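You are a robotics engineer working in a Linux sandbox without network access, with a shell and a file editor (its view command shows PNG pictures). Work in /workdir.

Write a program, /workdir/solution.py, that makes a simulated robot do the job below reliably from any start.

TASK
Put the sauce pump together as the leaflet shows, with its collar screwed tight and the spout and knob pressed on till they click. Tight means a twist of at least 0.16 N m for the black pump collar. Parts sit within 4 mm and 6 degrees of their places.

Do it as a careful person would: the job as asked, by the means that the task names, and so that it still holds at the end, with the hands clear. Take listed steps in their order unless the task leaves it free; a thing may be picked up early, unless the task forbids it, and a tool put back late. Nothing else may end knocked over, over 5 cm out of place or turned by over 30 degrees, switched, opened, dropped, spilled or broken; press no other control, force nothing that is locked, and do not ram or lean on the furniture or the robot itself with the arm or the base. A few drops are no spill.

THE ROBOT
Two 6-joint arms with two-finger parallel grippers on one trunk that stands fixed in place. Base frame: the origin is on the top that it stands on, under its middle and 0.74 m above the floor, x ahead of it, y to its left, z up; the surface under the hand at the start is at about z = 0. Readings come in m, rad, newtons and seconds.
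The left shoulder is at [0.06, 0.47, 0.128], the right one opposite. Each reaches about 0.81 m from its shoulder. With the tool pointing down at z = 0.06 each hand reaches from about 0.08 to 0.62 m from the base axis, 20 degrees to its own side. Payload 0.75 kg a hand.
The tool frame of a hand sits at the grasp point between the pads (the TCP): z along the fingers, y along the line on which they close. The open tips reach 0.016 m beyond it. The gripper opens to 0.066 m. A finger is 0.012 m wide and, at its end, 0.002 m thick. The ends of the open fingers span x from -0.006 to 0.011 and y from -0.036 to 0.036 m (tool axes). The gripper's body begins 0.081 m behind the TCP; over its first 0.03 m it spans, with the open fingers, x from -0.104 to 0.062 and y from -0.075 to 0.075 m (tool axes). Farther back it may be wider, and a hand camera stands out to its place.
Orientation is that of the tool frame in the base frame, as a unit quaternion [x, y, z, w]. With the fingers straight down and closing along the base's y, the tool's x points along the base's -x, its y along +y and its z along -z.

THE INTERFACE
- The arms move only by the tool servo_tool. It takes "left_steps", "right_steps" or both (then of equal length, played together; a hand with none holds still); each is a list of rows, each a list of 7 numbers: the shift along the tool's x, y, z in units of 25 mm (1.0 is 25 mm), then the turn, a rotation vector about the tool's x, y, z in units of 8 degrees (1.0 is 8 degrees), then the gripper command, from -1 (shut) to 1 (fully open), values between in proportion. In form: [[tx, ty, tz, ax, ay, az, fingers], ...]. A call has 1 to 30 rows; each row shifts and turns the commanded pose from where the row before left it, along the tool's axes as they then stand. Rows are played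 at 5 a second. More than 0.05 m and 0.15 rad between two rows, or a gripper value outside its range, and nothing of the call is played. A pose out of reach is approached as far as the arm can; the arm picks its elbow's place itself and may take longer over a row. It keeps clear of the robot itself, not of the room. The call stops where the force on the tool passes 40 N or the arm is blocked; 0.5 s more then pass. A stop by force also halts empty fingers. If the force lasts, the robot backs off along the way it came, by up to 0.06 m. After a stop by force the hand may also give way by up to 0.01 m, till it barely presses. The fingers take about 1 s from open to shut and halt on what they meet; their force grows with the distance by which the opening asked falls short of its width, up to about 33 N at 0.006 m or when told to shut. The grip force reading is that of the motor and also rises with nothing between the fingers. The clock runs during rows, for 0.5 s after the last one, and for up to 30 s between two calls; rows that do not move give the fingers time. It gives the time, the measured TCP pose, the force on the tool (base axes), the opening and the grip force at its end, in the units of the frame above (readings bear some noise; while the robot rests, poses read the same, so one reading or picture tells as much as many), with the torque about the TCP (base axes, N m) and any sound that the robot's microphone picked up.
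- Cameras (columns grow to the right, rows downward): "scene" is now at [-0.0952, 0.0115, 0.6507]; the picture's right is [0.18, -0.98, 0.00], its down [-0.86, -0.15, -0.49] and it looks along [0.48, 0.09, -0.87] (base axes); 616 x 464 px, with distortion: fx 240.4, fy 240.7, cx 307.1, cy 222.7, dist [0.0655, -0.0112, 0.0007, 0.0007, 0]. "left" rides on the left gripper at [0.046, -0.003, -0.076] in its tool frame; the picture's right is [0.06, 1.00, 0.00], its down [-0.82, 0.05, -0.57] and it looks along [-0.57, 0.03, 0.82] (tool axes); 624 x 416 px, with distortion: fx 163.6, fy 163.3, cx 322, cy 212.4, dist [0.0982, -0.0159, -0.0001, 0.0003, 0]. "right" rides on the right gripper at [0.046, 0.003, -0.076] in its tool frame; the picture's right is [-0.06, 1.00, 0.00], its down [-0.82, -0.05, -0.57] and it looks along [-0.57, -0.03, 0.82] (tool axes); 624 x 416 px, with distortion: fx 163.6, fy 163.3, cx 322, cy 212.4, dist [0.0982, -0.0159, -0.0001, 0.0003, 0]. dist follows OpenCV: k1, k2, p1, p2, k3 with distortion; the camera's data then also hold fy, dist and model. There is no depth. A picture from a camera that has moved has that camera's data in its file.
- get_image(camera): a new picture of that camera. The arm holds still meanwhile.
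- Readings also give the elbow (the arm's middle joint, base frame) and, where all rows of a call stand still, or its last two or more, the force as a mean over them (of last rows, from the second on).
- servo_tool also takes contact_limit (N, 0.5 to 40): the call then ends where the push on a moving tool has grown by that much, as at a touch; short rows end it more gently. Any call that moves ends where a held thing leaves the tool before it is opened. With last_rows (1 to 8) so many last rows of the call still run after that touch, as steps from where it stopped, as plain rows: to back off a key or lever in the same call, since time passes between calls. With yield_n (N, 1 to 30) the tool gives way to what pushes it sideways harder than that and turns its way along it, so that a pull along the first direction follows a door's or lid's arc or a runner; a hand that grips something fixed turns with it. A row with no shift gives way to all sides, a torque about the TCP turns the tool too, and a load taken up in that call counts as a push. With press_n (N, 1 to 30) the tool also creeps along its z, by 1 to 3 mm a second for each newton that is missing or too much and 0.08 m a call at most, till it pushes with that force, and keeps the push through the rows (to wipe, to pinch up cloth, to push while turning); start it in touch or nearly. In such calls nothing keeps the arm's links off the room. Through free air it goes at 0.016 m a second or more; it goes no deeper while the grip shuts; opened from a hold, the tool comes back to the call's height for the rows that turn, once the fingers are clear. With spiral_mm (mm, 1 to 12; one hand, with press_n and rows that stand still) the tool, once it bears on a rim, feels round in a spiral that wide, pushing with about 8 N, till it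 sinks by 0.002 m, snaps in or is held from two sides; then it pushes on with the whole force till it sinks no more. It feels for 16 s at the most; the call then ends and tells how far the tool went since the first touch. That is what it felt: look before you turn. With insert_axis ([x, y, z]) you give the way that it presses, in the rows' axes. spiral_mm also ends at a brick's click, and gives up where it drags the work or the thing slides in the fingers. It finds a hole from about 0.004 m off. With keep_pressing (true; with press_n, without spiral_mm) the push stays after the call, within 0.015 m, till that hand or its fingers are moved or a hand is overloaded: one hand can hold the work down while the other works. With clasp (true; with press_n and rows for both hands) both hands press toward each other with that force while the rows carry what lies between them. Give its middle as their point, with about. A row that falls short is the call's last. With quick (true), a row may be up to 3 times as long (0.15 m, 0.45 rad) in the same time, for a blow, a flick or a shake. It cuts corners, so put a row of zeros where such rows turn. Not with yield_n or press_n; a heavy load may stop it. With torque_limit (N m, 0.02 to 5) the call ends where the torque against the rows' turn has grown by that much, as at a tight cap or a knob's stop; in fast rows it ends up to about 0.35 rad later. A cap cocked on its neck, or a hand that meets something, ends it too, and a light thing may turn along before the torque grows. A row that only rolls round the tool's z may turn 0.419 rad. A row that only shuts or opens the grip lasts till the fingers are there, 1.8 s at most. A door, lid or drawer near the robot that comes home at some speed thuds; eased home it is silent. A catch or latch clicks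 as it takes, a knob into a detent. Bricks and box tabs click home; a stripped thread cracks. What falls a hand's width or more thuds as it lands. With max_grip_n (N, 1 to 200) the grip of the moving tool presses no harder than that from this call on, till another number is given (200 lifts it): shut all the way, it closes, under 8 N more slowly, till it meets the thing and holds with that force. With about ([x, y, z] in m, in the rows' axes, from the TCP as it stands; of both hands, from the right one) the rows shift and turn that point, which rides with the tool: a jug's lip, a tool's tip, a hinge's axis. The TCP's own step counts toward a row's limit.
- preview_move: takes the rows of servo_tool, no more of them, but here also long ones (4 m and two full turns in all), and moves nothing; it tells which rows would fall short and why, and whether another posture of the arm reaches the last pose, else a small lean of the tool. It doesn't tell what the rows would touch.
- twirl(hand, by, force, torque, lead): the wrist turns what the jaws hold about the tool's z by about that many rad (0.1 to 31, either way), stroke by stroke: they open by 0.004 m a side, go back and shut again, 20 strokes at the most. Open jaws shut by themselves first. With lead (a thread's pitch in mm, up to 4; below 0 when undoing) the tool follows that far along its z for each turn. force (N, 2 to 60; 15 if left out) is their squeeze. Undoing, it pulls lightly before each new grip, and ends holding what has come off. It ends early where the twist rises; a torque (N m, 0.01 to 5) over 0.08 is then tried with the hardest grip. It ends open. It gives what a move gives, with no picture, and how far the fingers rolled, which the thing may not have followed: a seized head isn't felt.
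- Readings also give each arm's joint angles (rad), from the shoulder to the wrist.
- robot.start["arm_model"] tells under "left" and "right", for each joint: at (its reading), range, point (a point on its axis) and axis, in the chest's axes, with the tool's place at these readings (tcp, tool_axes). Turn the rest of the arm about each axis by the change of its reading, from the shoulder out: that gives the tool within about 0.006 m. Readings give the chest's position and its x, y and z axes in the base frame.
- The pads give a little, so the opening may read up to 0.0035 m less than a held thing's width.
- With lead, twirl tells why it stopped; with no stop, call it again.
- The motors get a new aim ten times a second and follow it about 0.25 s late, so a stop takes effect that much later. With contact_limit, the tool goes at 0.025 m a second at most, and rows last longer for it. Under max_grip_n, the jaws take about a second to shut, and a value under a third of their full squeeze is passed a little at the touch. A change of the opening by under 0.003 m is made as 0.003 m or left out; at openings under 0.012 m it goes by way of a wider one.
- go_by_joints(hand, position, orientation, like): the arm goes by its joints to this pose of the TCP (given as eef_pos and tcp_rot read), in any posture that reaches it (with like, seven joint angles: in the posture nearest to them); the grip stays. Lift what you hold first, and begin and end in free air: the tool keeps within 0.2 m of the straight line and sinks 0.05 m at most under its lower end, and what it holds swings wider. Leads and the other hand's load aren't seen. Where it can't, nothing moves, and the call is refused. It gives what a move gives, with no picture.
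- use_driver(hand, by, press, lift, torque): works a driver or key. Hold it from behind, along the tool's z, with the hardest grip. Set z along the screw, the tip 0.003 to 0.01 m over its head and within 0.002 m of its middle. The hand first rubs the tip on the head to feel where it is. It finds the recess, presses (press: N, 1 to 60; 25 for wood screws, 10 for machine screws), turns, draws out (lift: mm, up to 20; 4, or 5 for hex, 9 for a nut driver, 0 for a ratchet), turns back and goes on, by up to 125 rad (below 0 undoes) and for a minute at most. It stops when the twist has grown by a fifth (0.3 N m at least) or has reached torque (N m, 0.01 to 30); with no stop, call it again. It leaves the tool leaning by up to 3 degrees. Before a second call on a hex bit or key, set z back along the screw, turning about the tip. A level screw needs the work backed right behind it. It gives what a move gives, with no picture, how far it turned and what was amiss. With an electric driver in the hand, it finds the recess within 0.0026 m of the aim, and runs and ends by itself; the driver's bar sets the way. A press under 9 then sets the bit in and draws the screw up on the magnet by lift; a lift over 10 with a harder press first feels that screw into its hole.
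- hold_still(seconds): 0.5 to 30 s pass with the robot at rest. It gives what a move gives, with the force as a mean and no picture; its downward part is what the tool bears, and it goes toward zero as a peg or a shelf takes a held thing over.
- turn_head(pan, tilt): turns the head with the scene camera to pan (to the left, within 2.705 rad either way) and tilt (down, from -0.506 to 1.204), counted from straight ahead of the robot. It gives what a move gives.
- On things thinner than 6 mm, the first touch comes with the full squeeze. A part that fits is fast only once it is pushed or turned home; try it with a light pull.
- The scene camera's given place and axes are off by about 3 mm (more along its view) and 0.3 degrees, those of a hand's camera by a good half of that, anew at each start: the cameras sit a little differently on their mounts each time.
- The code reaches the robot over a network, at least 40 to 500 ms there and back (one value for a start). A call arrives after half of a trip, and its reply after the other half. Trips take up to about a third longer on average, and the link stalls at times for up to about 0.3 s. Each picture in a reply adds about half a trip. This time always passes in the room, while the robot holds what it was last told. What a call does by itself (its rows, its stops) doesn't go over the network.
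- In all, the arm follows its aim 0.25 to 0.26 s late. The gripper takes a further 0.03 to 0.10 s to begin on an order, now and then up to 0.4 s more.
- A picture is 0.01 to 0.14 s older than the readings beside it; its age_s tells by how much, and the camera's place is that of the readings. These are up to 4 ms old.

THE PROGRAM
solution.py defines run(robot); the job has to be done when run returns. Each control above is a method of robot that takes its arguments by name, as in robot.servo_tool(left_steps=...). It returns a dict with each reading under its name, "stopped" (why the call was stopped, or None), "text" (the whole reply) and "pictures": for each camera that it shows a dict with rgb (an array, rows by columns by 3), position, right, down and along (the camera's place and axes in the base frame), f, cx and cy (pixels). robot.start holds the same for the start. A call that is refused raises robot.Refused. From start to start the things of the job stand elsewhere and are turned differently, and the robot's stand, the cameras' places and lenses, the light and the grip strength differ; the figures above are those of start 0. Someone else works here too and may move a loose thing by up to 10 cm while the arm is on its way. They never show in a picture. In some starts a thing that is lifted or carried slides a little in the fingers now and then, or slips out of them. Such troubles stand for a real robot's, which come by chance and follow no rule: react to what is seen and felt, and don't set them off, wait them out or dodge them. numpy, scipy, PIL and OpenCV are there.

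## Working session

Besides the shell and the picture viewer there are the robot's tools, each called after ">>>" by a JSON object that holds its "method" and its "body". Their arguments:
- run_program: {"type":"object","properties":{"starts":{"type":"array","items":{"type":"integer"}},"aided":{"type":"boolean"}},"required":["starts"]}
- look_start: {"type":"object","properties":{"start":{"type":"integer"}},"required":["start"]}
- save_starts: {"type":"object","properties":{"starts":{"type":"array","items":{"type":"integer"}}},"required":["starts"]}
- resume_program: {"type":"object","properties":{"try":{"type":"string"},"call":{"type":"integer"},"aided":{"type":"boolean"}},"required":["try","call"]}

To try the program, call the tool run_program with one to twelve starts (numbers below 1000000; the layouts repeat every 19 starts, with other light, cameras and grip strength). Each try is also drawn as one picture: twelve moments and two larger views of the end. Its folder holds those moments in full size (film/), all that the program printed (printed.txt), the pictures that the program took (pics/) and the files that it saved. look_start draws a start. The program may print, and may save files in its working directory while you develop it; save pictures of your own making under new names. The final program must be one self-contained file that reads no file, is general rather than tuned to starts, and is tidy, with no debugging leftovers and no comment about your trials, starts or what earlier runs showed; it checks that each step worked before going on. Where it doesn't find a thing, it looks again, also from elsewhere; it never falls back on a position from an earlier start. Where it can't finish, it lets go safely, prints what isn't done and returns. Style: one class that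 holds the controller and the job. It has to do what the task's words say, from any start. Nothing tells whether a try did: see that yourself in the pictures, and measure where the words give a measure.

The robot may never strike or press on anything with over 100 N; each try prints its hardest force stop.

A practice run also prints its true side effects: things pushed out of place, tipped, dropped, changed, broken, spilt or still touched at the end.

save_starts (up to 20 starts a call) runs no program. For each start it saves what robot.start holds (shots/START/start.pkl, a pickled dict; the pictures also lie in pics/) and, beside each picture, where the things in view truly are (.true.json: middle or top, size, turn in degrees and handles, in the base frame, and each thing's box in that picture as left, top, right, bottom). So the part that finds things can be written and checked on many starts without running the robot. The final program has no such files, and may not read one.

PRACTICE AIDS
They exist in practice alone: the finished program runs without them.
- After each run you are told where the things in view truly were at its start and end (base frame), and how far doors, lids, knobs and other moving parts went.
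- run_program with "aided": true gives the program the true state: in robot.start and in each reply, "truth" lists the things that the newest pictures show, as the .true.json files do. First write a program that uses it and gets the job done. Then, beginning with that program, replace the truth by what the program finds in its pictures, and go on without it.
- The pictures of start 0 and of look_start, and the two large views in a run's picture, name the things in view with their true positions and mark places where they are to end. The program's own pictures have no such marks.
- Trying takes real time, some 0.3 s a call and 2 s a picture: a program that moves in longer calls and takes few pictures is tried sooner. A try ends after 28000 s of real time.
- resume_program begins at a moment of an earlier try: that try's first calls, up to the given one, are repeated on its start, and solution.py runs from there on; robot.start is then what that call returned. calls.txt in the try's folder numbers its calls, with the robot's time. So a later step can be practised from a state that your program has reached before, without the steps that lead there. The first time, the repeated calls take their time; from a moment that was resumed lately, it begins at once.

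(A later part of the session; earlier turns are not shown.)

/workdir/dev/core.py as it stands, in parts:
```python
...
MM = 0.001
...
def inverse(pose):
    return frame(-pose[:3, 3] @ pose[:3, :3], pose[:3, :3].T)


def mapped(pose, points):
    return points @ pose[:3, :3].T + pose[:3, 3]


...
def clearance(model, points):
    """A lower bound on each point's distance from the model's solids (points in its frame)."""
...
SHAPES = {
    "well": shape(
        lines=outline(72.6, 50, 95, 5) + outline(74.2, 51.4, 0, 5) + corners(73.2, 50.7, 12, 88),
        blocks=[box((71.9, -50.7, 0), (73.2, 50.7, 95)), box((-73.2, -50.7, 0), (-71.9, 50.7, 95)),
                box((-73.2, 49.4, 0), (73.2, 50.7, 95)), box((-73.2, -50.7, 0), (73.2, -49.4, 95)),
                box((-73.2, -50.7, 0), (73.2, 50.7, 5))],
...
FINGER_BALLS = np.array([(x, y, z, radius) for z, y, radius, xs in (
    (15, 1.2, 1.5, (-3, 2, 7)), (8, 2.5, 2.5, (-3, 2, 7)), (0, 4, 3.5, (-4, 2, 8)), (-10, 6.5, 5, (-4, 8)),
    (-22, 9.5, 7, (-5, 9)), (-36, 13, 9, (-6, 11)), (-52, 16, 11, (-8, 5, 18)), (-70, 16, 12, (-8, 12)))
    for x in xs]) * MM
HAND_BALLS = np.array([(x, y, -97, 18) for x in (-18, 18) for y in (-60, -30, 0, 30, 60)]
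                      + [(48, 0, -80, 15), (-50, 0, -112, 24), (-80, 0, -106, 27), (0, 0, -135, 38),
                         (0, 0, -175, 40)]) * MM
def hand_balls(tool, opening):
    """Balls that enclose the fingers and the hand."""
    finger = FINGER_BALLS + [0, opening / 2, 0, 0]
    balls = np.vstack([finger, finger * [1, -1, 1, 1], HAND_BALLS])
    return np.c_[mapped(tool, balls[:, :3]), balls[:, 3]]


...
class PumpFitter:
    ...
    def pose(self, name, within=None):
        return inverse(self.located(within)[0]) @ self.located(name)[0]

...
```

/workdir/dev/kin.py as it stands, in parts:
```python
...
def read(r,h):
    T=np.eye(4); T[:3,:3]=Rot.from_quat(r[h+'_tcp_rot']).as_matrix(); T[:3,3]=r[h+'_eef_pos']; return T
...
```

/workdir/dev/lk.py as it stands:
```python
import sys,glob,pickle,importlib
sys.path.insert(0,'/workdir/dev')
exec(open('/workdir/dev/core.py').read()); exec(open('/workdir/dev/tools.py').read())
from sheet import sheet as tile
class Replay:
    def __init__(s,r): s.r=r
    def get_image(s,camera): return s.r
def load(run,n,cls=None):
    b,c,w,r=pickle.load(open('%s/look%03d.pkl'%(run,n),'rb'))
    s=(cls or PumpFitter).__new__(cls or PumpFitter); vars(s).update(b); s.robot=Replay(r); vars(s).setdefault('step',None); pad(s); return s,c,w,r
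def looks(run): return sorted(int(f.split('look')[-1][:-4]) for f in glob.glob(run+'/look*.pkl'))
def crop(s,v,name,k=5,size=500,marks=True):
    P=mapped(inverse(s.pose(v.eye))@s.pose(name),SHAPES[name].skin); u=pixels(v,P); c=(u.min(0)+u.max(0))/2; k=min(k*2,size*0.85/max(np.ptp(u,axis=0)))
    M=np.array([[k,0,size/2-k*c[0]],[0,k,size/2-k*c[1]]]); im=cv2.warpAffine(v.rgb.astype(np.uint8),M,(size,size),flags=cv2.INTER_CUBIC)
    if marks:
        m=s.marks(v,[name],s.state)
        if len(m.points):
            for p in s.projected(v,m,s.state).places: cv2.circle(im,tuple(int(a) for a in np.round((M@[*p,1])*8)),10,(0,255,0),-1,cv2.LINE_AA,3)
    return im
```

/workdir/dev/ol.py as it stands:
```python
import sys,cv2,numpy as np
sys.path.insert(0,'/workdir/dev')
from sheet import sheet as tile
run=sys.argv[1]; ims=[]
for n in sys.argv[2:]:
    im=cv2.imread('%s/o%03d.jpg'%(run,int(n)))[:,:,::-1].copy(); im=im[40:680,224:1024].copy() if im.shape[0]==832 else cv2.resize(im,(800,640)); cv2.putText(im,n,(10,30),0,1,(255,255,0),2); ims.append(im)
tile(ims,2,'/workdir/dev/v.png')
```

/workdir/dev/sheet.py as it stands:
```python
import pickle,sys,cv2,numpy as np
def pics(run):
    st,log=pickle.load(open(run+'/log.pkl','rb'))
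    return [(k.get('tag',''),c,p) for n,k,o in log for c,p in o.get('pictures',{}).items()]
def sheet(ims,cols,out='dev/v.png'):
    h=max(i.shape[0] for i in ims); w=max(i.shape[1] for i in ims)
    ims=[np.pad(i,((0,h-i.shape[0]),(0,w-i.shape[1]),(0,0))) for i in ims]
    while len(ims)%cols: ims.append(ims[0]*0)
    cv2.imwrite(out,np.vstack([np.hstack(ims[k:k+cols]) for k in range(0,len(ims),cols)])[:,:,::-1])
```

```bash
cd /workdir && sed -n 307,400p runs/026_start2/log.txt | sed 's/  */ /g' | cut -c1-200 | grep -v "in hand\|on body\|on well" | awk 'NR<22 || NR>52'; python3 dev/ol.py runs/026_start2 180 211 215
```

```text
156 368 goals plunger
156 368 plan plunger .
156 368 = plan {cost=2.807 hand=right grasp=h-90 t52 z122.0} 0.9s
156 368 stopovers plunger [0.0 0.0 0.0 y0 l0.0]
156 368 = stopovers . 0.0s
156 368 plan plunger .
156 368 = plan {cost=2.807 hand=right grasp=h-90 t52 z122.0} 1.9s
156 368 = goals . 4.4s
156 368 plan plunger .
156 368 = plan {cost=2.807 hand=right grasp=h-90 t52 z122.0} 1.9s
156 368 pick plunger {cost=2.807 hand=right grasp=h-90 t52 z122.0}
156 368 approach right plunger [0.0 6.7 129.7 y-90 l127.5]
156 368 park left
156 368 travel left [260.0 500.0 330.0 y0 l180.0]
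157 389 glide left z 328.9 err [-0.3 0.4 -1.2] 0.4 F [ 2.7 -0.6 1.5] w 50.5 T -0.01
157 389 travel right [144.1 -90.7 62.2 y170 l143.2]
159 398 glide right z 60.9 err [-0.2 0.3 -1.3] 0.3 F [-0.6 1.6 4.1] w 31.6 T -0.01
160 398 look right well:0.87 plunger:0.77 collar:0.88 knob:0.85 | err plunger(0.5 -1.0 -0.0 0.0 1.3)
161 401 glide right z 39.3 err [-0.6 -0. -1.5] 0.4 F [ 0. -0.1 2.1] w 31.6 T 0.02
162 401 look right well:0.88 plunger:0.80 collar:0.86 knob:0.78 | err plunger(0.3 -1.0 0.0 0.0 1.4)
163 404 glide right z 24.9 err [-0.7 0.2 1.7] 0.2 F [-0.8 0.8 3. ] w 31.6 T -0.01
189 456 push right z 232.8 err [-0.7 -0.5 2.3] 0.4 F [1.2 7.6 2.2] w 10.9 T 0.01
190 457 push right z 226.4 err [-0.2 0.8 -0.2] 0.5 F [0.5 4.6 3.3] w 10.9 T 0.08
191 459 push right z 221.9 err [-0.3 0.5 -0.7] 0.4 F [ 0.7 5.5 -0.4] w 10.9 T 0.08
192 461 push right z 218.1 err [-0.4 -0.8 -0.5] 0.3 F [-1.1 -5.9 -2.6] w 10.9 T 0.00
193 462 push right z 214.5 err [-0.2 0.3 -0.1] 0.1 F [0. 6.2 2.1] w 10.9 T 0.08
194 464 push right z 212.4 err [-0.1 0.6 1.9] 0.3 F [0. 4.5 3.1] w 10.9 T 0.10
195 466 push right z 206.7 err [0.1 0.3 0.1] 0.2 F [-0.8 0.3 2.7] w 10.9 T -0.01
196 468 push right z 201.1 err [ 0.3 -0.1 -1.5] 0.3 F [-0.5 3.2 1.7] w 10.9 T -0.00
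197 469 push right z 197.6 err [ 0.1 -0. -1. ] 0.1 F [-0.6 1.4 2.3] w 10.9 T 0.02
198 471 push right z 195.2 err [0.3 0.2 0.6] 0.3 F [-1.1 2.6 3. ] w 10.9 T 0.04
199 472 push right z 192.4 err [0.4 0.1 1.8] 0.2 F [-0.8 1.8 3. ] w 10.9 T 0.11
200 474 push right z 188.4 err [ 0.2 -0.3 1.9] 0.3 F [0. 1.8 3.9] w 10.9 T 0.01
201 475 push right z 183.0 err [-0.1 -0.1 0.4] 0.2 F [-1.2 -2.8 0.2] w 10.9 T 0.04
202 477 push right z 179.5 err [0. 0.3 1. ] 0.2 F [-0.4 0.1 2.9] w 10.9 T 0.03
203 478 push right z 174.9 err [ 0.2 -0.3 0.3] 0.2 F [-0.7 2.7 2.2] w 10.9 T 0.02
204 480 push right z 172.1 err [0.4 0.1 1.5] 0.1 F [-1.9 1.6 3. ] w 10.9 T 0.09
205 481 push right z 166.8 err [0.1 0. 0.3] 0.3 F [0.1 2.6 2.7] w 10.9 T 0.02
206 483 push right z 162.6 err [ 0.2 -0.1 0.1] 0.2 F [0. 1.1 2.7] w 10.9 T -0.00
207 484 push right z 158.7 err [0.2 0. 0.1] 0.2 F [-1. 1.8 3. ] w 10.9 T 0.09
208 486 push right z 153.5 err [ 0.1 0.2 -1.1] 0.1 F [-0.4 1.9 3.4] w 10.9 T 0.02
209 488 push right z 151.3 err [-0. 0.1 0.7] 0.2 F [-0.5 1.7 4.8] w 10.9 T 0.02
210 489 push right z 151.1 err [0.1 0.5 4.3] 1.1 F [-1.3 4.9 9.6] w 10.9 T 0.17
211 489 look right holder:0.88 leaflet:0.74 body:0.81 lid:0.79 plunger:0.85 spout:0.78 | err plunger(2.4 -0.7 -0.1 0.0 0.5)
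211 489 sits plunger {base=body cost=1.478 hand=right}
211 489 = sits True 0.0s
211 489 let_go right
212 493 bear 0 [329.0 0.7 146.3 y-11 l126.8] F [-1.7 -5.1 -0.2] T [0.11 0.1 0.06] w 10.9 [('plunger', [0.336, 0.002, 0.099], 2)]
213 496 squeeze right 0.0319 -> 31.9 0.0
214 499 push right z 180.5 err [ 2.8 -2.4 0.4] 0.9 F [ 1.6 0.4 -4.5] w 31.9 T 0.00
215 499 look right well:0.87 holder:0.87 leaflet:0.82 body:0.70 lid:0.42 plunger:0.85 spout:0.81 | err plunger(-0.5 0.2 -0.8 0.0 -0.3)
215 499 sits plunger {base=body cost=0} 0.004
215 499 = sits True 0.0s
215 499 = fit True 40.8s
216 499 look scene holder:0.86 leaflet:0.89 lid:0.29 collar:0.90 spout:0.88 knob:0.88 | err 
```

View /workdir/dev/v.png

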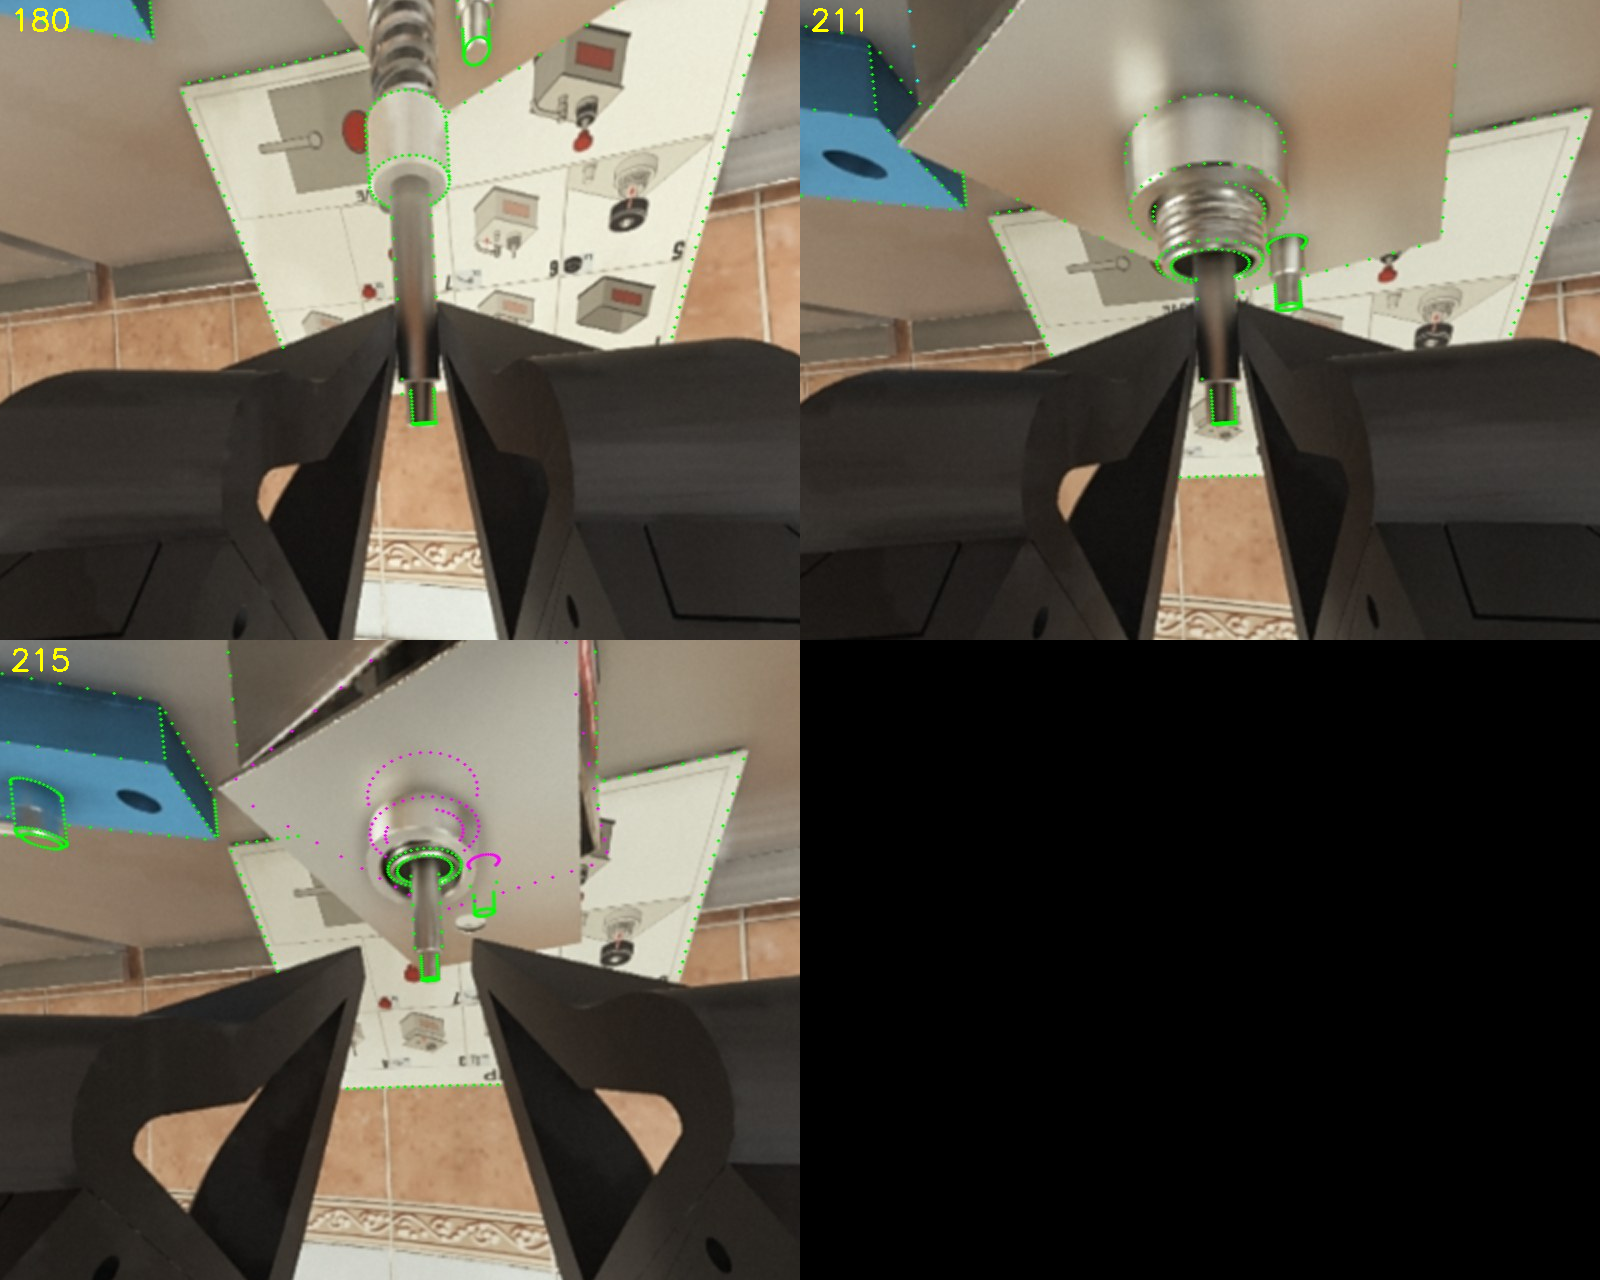

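```bash
cd /workdir && cat dev/ol.py; python3 - <<'EOF'
exec(open('/workdir/dev/lk.py').read())
s,c,w,r=load('runs/026_start2',211)
T=s.pose('right'); B=hand_balls(T,.032)
for n in ('well','lid','body'):
    g=clearance(SHAPES[n],mapped(inverse(s.pose(n)),B[:,:3]))-B[:,3]; k=np.argmin(g); print(n,g[k]/MM,k,len(FINGER_BALLS)*2,B[k]/MM)
print(HAND_BALLS/MM); print(T)
for t in r['truth']: print(t['name'],t['centre'],t['tilt'])
EOF
sed -n 1,5p runs/026_start2/calls.txt; grep -n "^21[0-5]" runs/026_start2/calls.txt | cut -c1-200
```

```text
import sys,cv2,numpy as np
sys.path.insert(0,'/workdir/dev')
from sheet import sheet as tile
run=sys.argv[1]; ims=[]
for n in sys.argv[2:]:
    im=cv2.imread('%s/o%03d.jpg'%(run,int(n)))[:,:,::-1].copy(); im=im[40:680,224:1024].copy() if im.shape[0]==832 else cv2.resize(im,(800,640)); cv2.putText(im,n,(10,30),0,1,(255,255,0),2); ims.append(im)
tile(ims,2,'/workdir/dev/v.png')
well 39.772511917735955 22 40 [330.7936 -15.7597 136.2725   1.5   ]
lid 23.2519503493415 22 40 [330.7936 -15.7597 136.2725   1.5   ]
body 9.461107989466617 22 40 [330.7936 -15.7597 136.2725   1.5   ]
[[ -18.  -60.  -97.   18.]
 [ -18.  -30.  -97.   18.]
 [ -18.    0.  -97.   18.]
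 [ -18.   30.  -97.   18.]
 [ -18.   60.  -97.   18.]
 [  18.  -60.  -97.   18.]
 [  18.  -30.  -97.   18.]
 [  18.    0.  -97.   18.]
 [  18.   30.  -97.   18.]
 [  18.   60.  -97.   18.]
 [  48.    0.  -80.   15.]
 [ -50.    0. -112.   24.]
 [ -80.    0. -106.   27.]
 [   0.    0. -135.   38.]
 [   0.    0. -175.   40.]]
[[-0.5822  0.1956  0.7892  0.3264]
 [ 0.1297  0.9805 -0.1474  0.0024]
 [-0.8027  0.0165 -0.5962  0.1511]
 [ 0.      0.      0.      1.    ]]
steel sauce well [0.362, 0.013, 0.048] 0
pump body [0.363, 0.013, 0.069] 0
pump lid [0.364, 0.013, 0.1] 0
pump plunger [0.333, 0.004, 0.098] 1
black pump collar [0.213, -0.196, 0.01] 0
pump spout [0.34, -0.268, 0.05] 1
red pump knob [0.125, -0.121, 0.014] 0
pump parts holder [0.365, -0.216, 0.026] 0
leaflet [0.588, -0.015, 0.133] 0
1 1.2 s go_by_joints
2 6.6 s servo_tool
3 7.8 s go_by_joints
4 11.5 s servo_tool
5 12.9 s turn_head
210:210 489.1 s servo_tool
211:211 489.6 s get_image
212:212 492.8 s servo_tool
213:213 495.9 s servo_tool
214:214 498.7 s servo_tool
215:215 499.1 s get_image
```

```bash
cd /workdir && ls src dev && wc -l src/*.py && cat dev/build.sh
```

```text
dev:
a.txt
build.sh
c1.py
c2.py
c3.py
c4.py
c5.py
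core.py
dbg.py
dim.json
dv.py
e1.py
e2.py
e3.py
e4.py
ed.py
f0.pkl
f1.pkl
f10.pkl
f11.pkl
f12.pkl
f13.pkl
f14.pkl
f15.pkl
f16.pkl
f17.pkl
f18.pkl
f2.pkl
f3.pkl
f4.pkl
f5.pkl
f6.pkl
f7.pkl
f8.pkl
f9.pkl
h1.py
h2.py
h3.py
h4.py
h_body.png
h_collar.png
h_knob.png
h_lid.png
h_plunger.png
h_spout.png
kin.py
lf.py
lf2.py
lf3.py
lf4.py
lf5.py
lib0.py
lk.py
m0.png
m1.png
m2.png
m3.png
m4.png
mo.py
mo2.py
ol.py
ov.py
p1.py
s0.png
s1.png
s1.py
s10.png
s11.png
s12.png
s13.png
s14.png
s15.png
s16.png
s17.png
s18.png
s2.png
s2.py
s3.png
s4.png
s5.png
s6.png
s7.png
s8.png
s9.png
sheet.py
sl.py
smoke.py
spout.pkl
src_022
sum.sh
t1.py
t2.py
t3.py
t4.py
t5.py
t6.py
t7.py
tab.py
todo.txt
tools.py
tr.py
u1.py
u2.py
v.png
v1.png
v2.png
v3.png
v4.png
v5.png
vd.py
vis.py
x1.py
x2.py
x3.py
x4.py
x5.py

src:
a_base.py
b_shapes.py
c_job.py
d_filter.py
e_vision.py
f_motion.py
g_plan.py
h_steps.py
  158 src/a_base.py
  331 src/b_shapes.py
   69 src/c_job.py
  190 src/d_filter.py
  329 src/e_vision.py
  187 src/f_motion.py
  176 src/g_plan.py
  354 src/h_steps.py
 1794 total
#!/bin/bash
# build.sh [extra files]: concatenates src (+ extras) into solution.py; dev/core.py is always the plain build
cd /workdir
cat src/*.py > dev/core.py
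cat src/*.py "$@" > solution.py
python3 -c "import ast;ast.parse(open('/workdir/solution.py').read())"
```

```bash
cd /workdir && cat src/a_base.py src/b_shapes.py
```

```text
"""Assemble the sauce pump: body into the well, then lid, plunger, collar, spout and knob.

The parts are found by fitting edge models to the pictures. One Kalman filter holds the places of
the parts and the errors of the arms and cameras, so that every picture also calibrates the arms.
Lengths are in metres, but the tables of shapes are in millimetres. Poses are 4 x 4 matrices.
"""
from functools import lru_cache
from itertools import product
from types import SimpleNamespace as Bag

import cv2
import numpy as np
from scipy.spatial.transform import Rotation

MM = 0.001
DEG = np.pi / 180
UP = np.array([0.0, 0.0, 1.0])

# ---------------------------------------------------------------------------------------- poses


def frame(place=(0, 0, 0), axes=None):
    pose = np.eye(4)
    pose[:3, 3] = place
    if axes is not None:
        pose[:3, :3] = axes
    return pose


def turn(axis, angle):
    """Rotation matrix about the x (0), y (1) or z (2) axis."""
    matrix = np.eye(3)
    a, b = (axis + 1) % 3, (axis + 2) % 3
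    matrix[a, a] = matrix[b, b] = np.cos(angle)
    matrix[b, a] = np.sin(angle)
    matrix[a, b] = -matrix[b, a]
    return matrix


def twist(six):
    return frame(six[:3], cv2.Rodrigues(np.array(six[3:], float))[0])


def untwist(pose):
    return np.r_[pose[:3, 3], Rotation.from_matrix(pose[:3, :3]).as_rotvec()]


def inverse(pose):
    return frame(-pose[:3, 3] @ pose[:3, :3], pose[:3, :3].T)


def mapped(pose, points):
    return points @ pose[:3, :3].T + pose[:3, 3]


def shifted(pose, by):
    return frame(pose[:3, 3] + by, pose[:3, :3])


def between(a, b, share):
    step = untwist(inverse(a) @ b)
    return a @ twist(step * share)


def adjoint(pose):
    """Maps a small motion in the pose's own axes to one about the base frame's origin."""
    axes = pose[:3, :3]
    return np.block([[axes, np.cross(pose[:3, 3], axes.T).T], [np.zeros((3, 3)), axes]])


def yaw_of(pose):
    return np.arctan2(pose[1, 0] - pose[0, 1], pose[0, 0] + pose[1, 1])


def lean_of(pose):
    return np.arccos(np.clip(pose[2, 2], -1, 1))


def wrapped(angle):
    return (angle + np.pi) % (2 * np.pi) - np.pi


def pointing(heading, tilt):
    """Tool axes: fingers down but tilted toward the heading, the camera looking that way too."""
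    return turn(2, heading) @ turn(1, np.pi - tilt)


def spread(shift, angle):
    """Standard deviations of a pose, from millimetres and degrees (one value or three of each)."""
    return np.r_[np.broadcast_to(shift, 3) * MM, np.broadcast_to(angle, 3) * DEG]


# ----------------------------------------------------------------------------------------- arms

SIDE = {"left": 1, "right": -1}
OTHER = {"left": "right", "right": "left"}
SHOULDER = {hand: np.array([0.06, 0.47 * side, 0.128]) for hand, side in SIDE.items()}
UPPER_ARM, FOREARM, HAND = np.array([0.06, 0.0, 0.3]), 0.3, 0.2
LOWEST = np.array([-2.2, -1.6, 0.42, -2.6, 0.25, -2.98])
HIGHEST = np.array([2.2, 1.15, 2.95, 2.6, 2.12, 2.98])
FULL_OPENING = 0.066


def chain(hand, joints):
    """The tool's pose, a point on each joint's axis, and these axes."""
    side, shoulder = SIDE[hand], SHOULDER[hand]
    waist = turn(2, -side * joints[0])
    elbow = shoulder + waist @ turn(1, joints[1]) @ UPPER_ARM
    forearm = waist @ turn(1, joints[1] + joints[2] - np.pi / 2)
    wrist = elbow + FOREARM * forearm[:, 0]
    rolled = forearm @ turn(0, -side * joints[3])
    axes = rolled @ turn(1, joints[4] + np.pi / 2) @ turn(2, -side * joints[5])
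    return (frame(wrist + HAND * axes[:, 2], axes),
            np.array([shoulder, shoulder, elbow, wrist, wrist, wrist]),
            np.array([-side * UP, waist[:, 1], waist[:, 1], -side * forearm[:, 0], rolled[:, 1],
                      -side * axes[:, 2]]))


def solve(hand, pose, slack=0.0):
    """Joint angles for a tool pose (elbow up, wrist bent down), or None where it is out of range."""
    side, upper = SIDE[hand], np.linalg.norm(UPPER_ARM)
    wrist = pose[:3, 3] - HAND * pose[:3, 2] - SHOULDER[hand]
    span = np.linalg.norm(wrist)
    if not 0.05 < span < upper + FOREARM:
        return None
    heading, crank = np.arctan2(wrist[1], wrist[0]), np.arctan2(UPPER_ARM[0], UPPER_ARM[2])
    shoulder = (np.arccos(wrist[2] / span) - crank
                - np.arccos((upper ** 2 + span ** 2 - FOREARM ** 2) / (2 * upper * span)))
    elbow = crank + np.arccos((span ** 2 - upper ** 2 - FOREARM ** 2) / (2 * upper * FOREARM))
    rest = ((turn(2, heading) @ turn(1, shoulder + elbow - np.pi / 2)).T
            @ pose[:3, :3] @ turn(1, -np.pi / 2))
    joints = np.array([-side * heading, shoulder, elbow, -side * np.arctan2(rest[1, 0], -rest[2, 0]),
                       np.arccos(np.clip(rest[0, 0], -1, 1)), -side * np.arctan2(rest[0, 1], rest[0, 2])])
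    give = slack * np.array([1, 1, 3, 3, 2, 1])
    return joints if np.all(joints > LOWEST - give) and np.all(joints < HIGHEST + give) else None


def weight_torques(hand, joints, load):
    """The torque that gravity puts on each joint, with a load (kg) in the fingers."""
    tool, points, axes = chain(hand, joints)
    shoulder, elbow, wrist = points[1:4]
    masses = np.array([0.8, 0.32, 0.41, 0.12, 0.6 + load])
    centres = np.array([shoulder + 0.7 * (elbow - shoulder), elbow + 0.35 * (wrist - elbow),
                        elbow + 0.8 * (wrist - elbow), wrist + 0.05 * tool[:3, 2],
                        wrist + (0.069 + 0.22 * load) / masses[4] * tool[:3, 2]])
    arms = centres[None] - points[:, None]
    moments = arms[..., 0] * axes[:, 1:2] - arms[..., 1] * axes[:, :1]
    return 9.81 * (moments * np.triu(np.ones((6, 5)), -1)) @ masses


def servo_offset(hand, joints, load, ways):
    """How far each motor's aim must lie from its joint, against sag and friction, moving these ways."""
    torques = weight_torques(hand, joints, load)
    sag = torques * [0, 0.0028, 0.0023, 0.011, 0.006, 0]
    friction = np.abs(torques) * [0, 0.0014, 0.001, 0, 0, 0] + [0.0007, 0.004, 0.004, 0.0028, 0.0038, 0.0018]
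    return ways * friction - sag


# --------------------------------------------------------------------------------------- shapes

BARREL_X, RISER_X = -31, 31


def outline(half_x, half_y, z, cut=3):
    return [line for side in (-1, 1) for line in (
        ((cut - half_x, side * half_y, z), (half_x - cut, side * half_y, z)),
        ((side * half_x, cut - half_y, z), (side * half_x, half_y - cut, z)))]


def corners(half_x, half_y, low, high):
    return [((x, y, low), (x, y, high)) for x in (-half_x, half_x) for y in (-half_y, half_y)]


def circle(radius, z, count, x=0):
    return [(x + radius * np.cos(a), radius * np.sin(a), z) for a in np.arange(count) * 2 * np.pi / count]


def sheet(x, rise):
    """A point of the leaflet's face, which leans back."""
    return x, -92 + 153.5 * rise, 2 + 262 * rise


def box(low, high):
    """A convex solid as rows of (outward normal, offset)."""
    return np.c_[np.r_[np.eye(3), -np.eye(3)], np.r_[high, np.negative(low)]]


def edge_points(model, eye, count):
    """Points on a model's edges as seen from eye (in its frame), count for each stretch of edge,
    and the step from each point to the next."""
    ends = list(model.lines)
    for a, b, radius in model.tubes:
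        along = (b - a) / np.linalg.norm(b - a)
        out = eye - a - along * ((eye - a) @ along) + 1e-9
        near = min(radius / np.linalg.norm(out), 0.999)
        out /= np.linalg.norm(out)
        across = np.cross(along, out) * np.sqrt(1 - near ** 2)
        ends += [np.array([a, b]) + radius * (near * out + side * across) for side in (-1, 1)]
    ends = np.reshape(ends, (-1, 2, 3))
    steps = np.repeat((ends[:, 1] - ends[:, 0]) / count, count, axis=0)
    points = np.repeat(ends[:, 0], count, axis=0) + steps * np.tile(np.arange(count) + 0.5, len(ends))[:, None]
    angles = (np.arange(4 * count) + 0.5) * np.pi / (2 * count)
    round_ = np.c_[np.cos(angles), np.sin(angles), 0 * angles]
    return (np.vstack([points] + [(x, 0, z) + radius * round_ for x, z, radius in model.rings]),
            np.vstack([steps] + [np.cross(UP, round_) * radius * np.pi / (2 * count) for *_, radius in model.rings]))


def blocked(model, points, eye, skin=0.0004):
    """Whether the model's solids stand between each point and the eye (all in its frame)."""
    ray = eye - points + 1e-10
    hidden = np.zeros(len(points), bool)

    def radius_at(share, x):
        return np.hypot(points[:, 0] + share * ray[:, 0] - x, points[:, 1] + share * ray[:, 1])

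    def through_solid(enter, leave):
        hit = enter < leave
        for x, radius in model.holes:
            hit &= np.maximum(radius_at(enter, x), radius_at(leave, x)) > radius + skin
        return hit

    for block in model.blocks:
        rate = ray @ block[:, :3].T
        share = (block[:, 3] - skin - points @ block[:, :3].T) / rate
        hidden |= through_solid(np.where(rate < 0, share, 0).max(1), np.where(rate > 0, share, 1).min(1))
    for x, low, high, radius in model.drums:
        caps = (np.array([[low + skin], [high - skin]]) - points[:, 2]) / ray[:, 2]
        enter, leave = caps.min(0).clip(0), np.minimum(caps.max(0), 1)
        nearest = -((points[:, 0] - x) * ray[:, 0] + points[:, 1] * ray[:, 1]) / (ray[:, :2] ** 2).sum(1)
        hidden |= through_solid(enter, leave) & (radius_at(nearest.clip(enter, leave), x) < radius - skin)
    return hidden


def clearance(model, points):
    """A lower bound on each point's distance from the model's solids (points in its frame)."""
    gaps = [(points @ block[:, :3].T - block[:, 3]).max(1) for block in model.blocks]
    gaps += [np.maximum(np.hypot(points[:, 0] - x, points[:, 1]) - radius,
                        np.maximum(low - points[:, 2], points[:, 2] - high))
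             for x, low, high, radius in model.drums]
    return np.min(gaps, axis=0)


def skin_points(model):
    """Points all over a model's surface, to test its clearance from other things."""
    points = [edge_points(model, eye, 7)[0] for eye in np.eye(3)[:2]]
    points += [circle(radius, z, 8, x) for x, low, high, radius in model.drums for z in (low, high)]
    points += [[(x, y, z) for x in (block[0, 3], -block[3, 3]) for y in (block[1, 3], -block[4, 3])
                for z in (block[2, 3], -block[5, 3])] for block in model.blocks]
    points = np.vstack(points)
    return points[np.unique(np.round(points / 0.008), axis=0, return_index=True)[1]]


def shape(lines=(), rings=(), posts=(), tubes=(), blocks=(), drums=(), holes=(), spots=(), period=360,
          vivid=False, blur=0.25, rests=()):
    """A model for the cameras and for keeping clear.

    Edges: lines, rings (x, z, radius), and the outlines of tubes (end, end, radius) and posts.
    Solids: blocks, drums and posts (x, bottom, top, radius), pierced by holes (x, radius).
    Spots: (colour, 1 or -1 for present or absent, points); a vivid thing is known by them, and those
    inside a solid show from all sides. It may lie turned about its x axis by one of the angles in rests.
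    The shape repeats after period degrees, and its edges are true to blur millimetres.
    """
    tubes = [*tubes, *(((x, 0, low), (x, 0, high), radius) for x, low, high, radius in posts)]
    model = Bag(lines=np.reshape(lines, (-1, 2, 3)) * MM, rings=np.reshape(rings, (-1, 3)) * MM,
                tubes=[(np.array(a) * MM, np.array(b) * MM, radius * MM) for a, b, radius in tubes],
                blocks=[block * [1, 1, 1, MM] for block in blocks],
                drums=np.reshape([*drums, *posts], (-1, 4)) * MM, holes=np.reshape(holes, (-1, 2)) * MM,
                period=period * DEG, vivid=vivid, blur=blur * MM)
    model.spots = [(colour, sign, points, clearance(model, points).max() < -MM)
                   for colour, sign, points in spots for points in [np.array(points) * MM]]
    model.skin = skin_points(model)
    model.radius = np.linalg.norm(model.skin[:, :2], axis=1).max()
    model.rests = [np.eye(4)] + [frame(-(model.skin @ axes[2]).min() * UP, axes)
                                 for angle in rests for axes in [turn(0, angle * DEG)]]
    return model


SHAPES = {
    "well": shape(
        lines=outline(72.6, 50, 95, 5) + outline(74.2, 51.4, 0, 5) + corners(73.2, 50.7, 12, 88),
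        blocks=[box((71.9, -50.7, 0), (73.2, 50.7, 95)), box((-73.2, -50.7, 0), (-71.9, 50.7, 95)),
                box((-73.2, 49.4, 0), (73.2, 50.7, 95)), box((-73.2, -50.7, 0), (73.2, -49.4, 95)),
                box((-73.2, -50.7, 0), (73.2, 50.7, 5))],
        spots=[("red", 1, [(x, y, z) for x in (-36, 0, 36) for y in (-53, 53) for z in (41, 66)]),
               ("blue", -1, [(x, y, 20) for x in (-40, 40) for y in (-20, 20)])],
        period=180, blur=0.4),
    "body": shape(
        lines=outline(52, 18, 11.5) + outline(52, 18, 0),
        rings=[(BARREL_X, 114, 10.9), (BARREL_X, 113.5, 14.6), (RISER_X, 113, 5.3)],
        posts=[(BARREL_X, 12, 102, 14.8), (RISER_X, 12, 102, 7.1), (RISER_X, 102, 113, 5.3)],
        blocks=[box((-52, -18, 0), (52, 18, 12))], drums=[(BARREL_X, 102, 113.5, 14.6)],
        spots=[("dark", 1, circle(4, 114, 4, BARREL_X))], rests=(92, -92)),
    "lid": shape(
        lines=outline(78, 55.5, 10.3),
        rings=[(BARREL_X, 24, 21.5), (BARREL_X, 24, 15.5), (BARREL_X, 10.3, 21.5), (RISER_X, 10.3, 8.4)],
        blocks=[box((-78, -55.5, 8), (78, 55.5, 10.3))], drums=[(BARREL_X, 8, 24, 21.5)],
        holes=[(BARREL_X, 15.5), (RISER_X, 8.4)],
        spots=[("plain", 1, [(x, y, 10.5) for x in (-62, 5, 58) for y in (-38, 38)] + [(58, 0, 10.5)])]),
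    "plunger": shape(
        rings=[(0, 61.5, 11.2), (0, 76.8, 11.2), (0, 144, 3.2)],
        posts=[(0, 61.5, 76.8, 11.2), (0, 77, 134, 5.5), (0, 134, 144, 3.2)], drums=[(0, 0, 61.5, 9.5)],
        spots=[("plain", 1, [(0, 0, 145)])], period=0, rests=(88,)),
    "collar": shape(
        rings=[(0, 0, 20.3), (0, 19.5, 20.3), (0, 0, 15.5), (0, 19.5, 6.8)], posts=[(0, 0, 19.5, 20.3)], holes=[(0, 6.5)],
        spots=[("dark", 1, circle(14, 12, 6)), ("dark", -1, circle(33, 8, 8)), ("red", -1, circle(10, 12, 3)),
               ("blue", -1, circle(10, 12, 3))],
        period=0, vivid=True, rests=(90, 180)),
    "spout": shape(
        rings=[(0, 29.9, 7.5), (0, 27.7, 9.5), (0, 0, 9.5)], posts=[(0, 0, 27.7, 9.45)],
        tubes=[((10, 0, 22.4), (62, 0, 22.4), 4.8), ((71.5, 0, 17.3), (80.5, 0, 3.6), 4.8)],
        blocks=[box((9, -3.4, 19), (67, 3.4, 25.8)),
                np.r_[box((66, -3.4, 1), (84, 3.4, 24)), [(0.835, 0, 0.55, 72.6), (-0.835, 0, -0.55, -65.8)]]],
        drums=[(0, 27, 29.9, 7.5)], rests=(90, -90, 180)),
    "knob": shape(
        rings=[(0, 15.2, 19.2), (0, 26.2, 19.2), (0, 0, 10.5)], posts=[(0, 15.2, 26.2, 19.2), (0, 0, 15.2, 10.5)],
        spots=[("red", 1, circle(12, 21, 6)), ("red", -1, circle(33, 15, 8))], period=0, vivid=True, rests=(59, 98, 180)),
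    "holder": shape(
        lines=outline(60, 35, 33.4) + outline(60, 35, 0) + corners(60, 35, 2, 31),
        blocks=[box((-60, -35, 0), (60, 35, 33.6)), box((50, -8, 33), (58, 8, 52))],
        spots=[("blue", 1, [(x, y, 34) for x in (-50, -10, 45) for y in (-26, 26)])], vivid=True, blur=0.4),
    "leaflet": shape(
        lines=[(sheet(x, rise), sheet(x + 103, rise)) for x in (-208, -104, 0, 104) for rise in (0, 1)]
        + [(sheet(x, rise), sheet(x, rise + 0.33)) for x in (-210, 210) for rise in (0, 0.33, 0.67)],
        blocks=[np.r_[box((-210, -96, 0), (210, 96, 264)), [[0, -0.863, 0.505, 80]]]],
        spots=[("bright", 1, [sheet(x, rise) for x in (-195, -100, 0, 100, 195) for rise in (0.06, 0.3, 0.6, 0.96)]),
               ("plain", 1, [sheet(x, rise) for x, rise in (
                   (50, 0.95), (115, 0.95), (180, 0.95), (155, 0.5), (155, 0.38), (-175, 0.17), (-35, 0.17))]),
               ("plain", -1, [sheet(x, rise) for x, rise in (
                   (-180, 0.94), (-135, 0.94), (-80, 0.94), (-40, 0.94), (-50, 0.78), (52, 0.78), (147, 0.75),
                   (-151, 0.46), (-43, 0.47), (52, 0.3), (-105, 0.18))])],
        vivid=True, blur=2),
    "stand": shape(
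        blocks=[box((-220, y - 55, 0), (-20, y + 55, 45)) for y in (-470, 470)]
        + [box((-40, y - 100, 0), (160, y + 100, 15)) for y in (-470, 470)]
        + [box((-5, y - 65, 0), (125, y + 65, 90)) for y in (-470, 470)],
        drums=[(0, 0, 45, 53), (0, 45, 100, 38)] + [(2 - 0.26 * z, z, z + 110, 31) for z in (100, 200, 300, 400)]),
}

# The +y finger with the jaws shut, in the tool frame: its blade and its knuckle as convex hulls,
# and the edges of it that the hand's camera sees against the table.
FINGER_HULLS = [
    np.array([(7, 0, 16.5), (-3, 0, 16.5), (7, 2, 16.5), (-19, 6.8, -58), (18.5, 5.6, -38),
              (18, 24, -42), (-19, 24, -58)]) * MM,
    np.array([(x, y, z) for y in (6.3, 24.5) for x, z in
              ((18.5, -39), (25, -44), (28, -49), (28, -56), (19, -78), (-15, -60), (-15, -85))]) * MM]
FINGER_EDGES = np.array([((7, 0.36, 16.5), (-3, 0.36, 16.5)), ((-3.5, 0.94, 14), (-14, 2.05, -35)),
                         ((8.23, 2.6, 15), (12.94, 11, -7))])
SHAPES.update(dict.fromkeys(SIDE, shape(
    lines=[(line + [0, FULL_OPENING / 2 / MM, 0]) * [1, side, 1] for line in FINGER_EDGES for side in (-1, 1)])))
# Balls (x, y, z, radius) that enclose a finger, and the rest of the hand.
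FINGER_BALLS = np.array([(x, y, z, radius) for z, y, radius, xs in (
    (15, 1.2, 1.5, (-3, 2, 7)), (8, 2.5, 2.5, (-3, 2, 7)), (0, 4, 3.5, (-4, 2, 8)), (-10, 6.5, 5, (-4, 8)),
    (-22, 9.5, 7, (-5, 9)), (-36, 13, 9, (-6, 11)), (-52, 16, 11, (-8, 5, 18)), (-70, 16, 12, (-8, 12)))
    for x in xs]) * MM
HAND_BALLS = np.array([(x, y, -97, 18) for x in (-18, 18) for y in (-60, -30, 0, 30, 60)]
                      + [(48, 0, -80, 15), (-50, 0, -112, 24), (-80, 0, -106, 27), (0, 0, -135, 38),
                         (0, 0, -175, 40)]) * MM


def hand_balls(tool, opening):
    """Balls that enclose the fingers and the hand."""
    finger = FINGER_BALLS + [0, opening / 2, 0, 0]
    balls = np.vstack([finger, finger * [1, -1, 1, 1], HAND_BALLS])
    return np.c_[mapped(tool, balls[:, :3]), balls[:, 3]]


def arm_balls(hand, joints):
    """Balls that enclose the arm above the hand."""
    shoulder, elbow, wrist = chain(hand, joints)[1][1:4]
    links = np.vstack([np.linspace(wrist, elbow, 8), np.linspace(elbow, shoulder, 7)[1:5]])
    return np.c_[links, [0.045, 0.045, 0.04, 0.03, 0.03, 0.035, 0.045, 0.05] + [0.05] * 4]


# ------------------------------------------------------------------------------------- pictures


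COVERED, STALE = 1, 2


def picture(camera, data):
    """A picture with what the edge and colour tests need, and the camera's pose as it is read.
    Its mask marks the pixels that the hand covers, and those whose edges are stale and do not count."""
    rgb = data["rgb"].astype(np.float32)
    left, _, right = np.linalg.svd(np.c_[data["right"], data["down"], data["along"]])
    return Bag(eye=camera + " eye", balls=np.zeros((0, 4)), rgb=rgb, tones=16 * np.sqrt(rgb + 6), read=frame(data["position"], left @ right),
               focal=(float(data["f"]), float(data.get("fy", data["f"]))), centre=(float(data["cx"]), float(data["cy"])),
               lens=[float(k) for k in data.get("dist", np.zeros(5))], mask=np.zeros(rgb.shape[:2], np.uint8), maps={})


def pixels(view, points):
    """Where points in the camera's frame show in the picture."""
    flat = points[..., :2] / np.maximum(points[..., 2:], 0.002)
    x, y = flat[..., 0], flat[..., 1]
    square = np.minimum(x * x + y * y, 5.3)
    k1, k2, p1, p2 = view.lens[:4]
    scale = 1 + square * (k1 + k2 * square) + 2 * (p1 * y + p2 * x).clip(-0.01, 0.01)
    return np.stack([(x * scale + p2 * square) * view.focal[0] + view.centre[0],
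                     (y * scale + p1 * square) * view.focal[1] + view.centre[1]], -1)


def sample(image, places, blend=cv2.INTER_LINEAR, outside=0.0):
    """The image's values at an array of pixel places."""
    count = places.size // 2
    grid = np.zeros((count // 1024 * 1024 + 1024, 2), np.float32)
    grid[:count] = places.reshape(-1, 2).clip(-9999, 9999)
    values = cv2.remap(image, grid.reshape(-1, 1024, 2), None, blend, borderValue=(outside,) * 4)
    return values.reshape(len(grid), -1)[:count].reshape(places.shape[:-1] + image.shape[2:])


def finger_mask(view, mount, opening):
    """Marks the pixels that a hand's own fingers and body cover."""
    mask = np.zeros_like(view.mask)
    share = np.linspace(0, 1, 20)[:, None]
    for side in (-1, 1):
        for hull in FINGER_HULLS:
            points = mapped(inverse(mount), (hull + [0, opening / 2, 0]) * [1, side, 1])
            rim = cv2.convexHull((points[:, :2] / np.maximum(points[:, 2:], 0.004)).astype(np.float32))
            rim = (rim * (1 - share) + np.roll(rim, -1, axis=0) * share).reshape(-1, 2)
            cv2.fillPoly(mask, [pixels(view, np.c_[rim, np.ones(len(rim))]).round().astype(np.int32)], COVERED)
    mask[int(view.centre[1] + 1.1 * view.focal[1]):] = COVERED
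    return cv2.dilate(mask, np.ones((5, 5), np.uint8))


def colour_map(view, colour):
    """From -1 (surely not) to 1 (surely) for each pixel."""
    if colour not in view.maps:
        red, green, blue = np.moveaxis(cv2.GaussianBlur(view.rgb, (0, 0), 0.7), 2, 0)
        value = np.maximum(np.maximum(red, green), blue)
        usual = np.percentile(value[view.mask != COVERED], 65)
        if colour == "plain":
            level = 2 - cv2.morphologyEx(np.sqrt(value), cv2.MORPH_GRADIENT, np.ones((3, 3))) * 2.5
            level = np.minimum(level, (value / usual - 0.5) * 8)
        else:
            level = {"red": ((red - green) / (red + 15) - 0.31) * 10, "blue": ((blue - red) / (blue + 15) - 0.27) * 8,
                     "dark": (0.53 - value / usual) * 9, "bright": (blue / usual - 0.85) * 6}[colour]
        view.maps[colour] = (level.clip(-1, 1) * (view.mask != COVERED)).astype(np.float32)
    return view.maps[colour]


def edge_field(view, blur):
    """Blurred edge strength as a vector of twice the edge's angle: clutter cancels out in it."""
    if blur not in view.maps:
        tones = cv2.GaussianBlur(view.tones, (0, 0), 0.6)
        dx, dy = (cv2.Sobel(tones, cv2.CV_32F, *order, scale=0.125) for order in ((1, 0), (0, 1)))
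        field = np.dstack([(dx * dx - dy * dy).mean(2), (2 * dx * dy).mean(2)])
        field *= ((view.mask == 0) / (np.linalg.norm(field, axis=2) + 9))[..., None]
        view.maps[blur] = cv2.GaussianBlur(field, (0, 0), blur)
    return view.maps[blur]


def edge_match(view, blur, places, normals):
    field = sample(edge_field(view, blur), places)
    x, y = normals[..., 0], normals[..., 1]
    return field[..., 0] * (x * x - y * y) + field[..., 1] * 2 * x * y


def edge_peaks(view, places, normals, reach):
    """Offsets and weights of the best edges that cross each normal, within reach pixels."""
    offsets = np.arange(-np.ceil(reach) - 1, np.ceil(reach) + 1.1, 0.5)
    line = places[:, None] + offsets[:, None] * normals[:, None]
    aside = 1.2 * normals[:, None, ::-1] * [1, -1]
    tones = sum(sample(view.tones, line + k * aside, cv2.INTER_CUBIC) for k in (-1, 0, 1)) / 3
    slope = np.sqrt(((tones[:, 2:] - tones[:, :-2]) ** 2).mean(2))
    covered = sample(view.mask, line[:, 1:-1], cv2.INTER_NEAREST, COVERED) > 0
    before, here, after = slope[:, :-2], slope[:, 1:-1], slope[:, 2:]
    peak = (here > before) & (here >= after) & ~covered[:, :-2] & ~covered[:, 2:]
    where = offsets[2:-2] + peak * 0.25 * (before - after) / np.minimum(before - 2 * here + after, -1e-6)
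    weights = peak * here ** 2 / (here ** 2 + 9) * np.sqrt(here / (here + 25))
    best = np.argsort(-weights, axis=1)[:, :6]
    return np.take_along_axis(where, best, 1), np.take_along_axis(weights, best, 1)


def nearest_edges(peaks, offsets, width):
    """The offset of the edge near each expected offset, and how sure it is (0 to 1)."""
    where, weights = peaks
    pull = weights * np.exp(-0.5 * ((where - offsets[:, None]) / width) ** 2)
    total = pull.sum(1)
    return (pull * where).sum(1) / (total + 1e-9), total / (total + 0.08)


def distinct(keys, scores, apart, count):
    """The indices of the best scores whose keys lie this far apart."""
    order, chosen = np.argsort(-scores), []
    while len(order) and len(chosen) < count:
        chosen.append(order[0])
        order = order[np.linalg.norm(keys[order] - keys[order[0]], axis=1) > apart]
    return chosen
```

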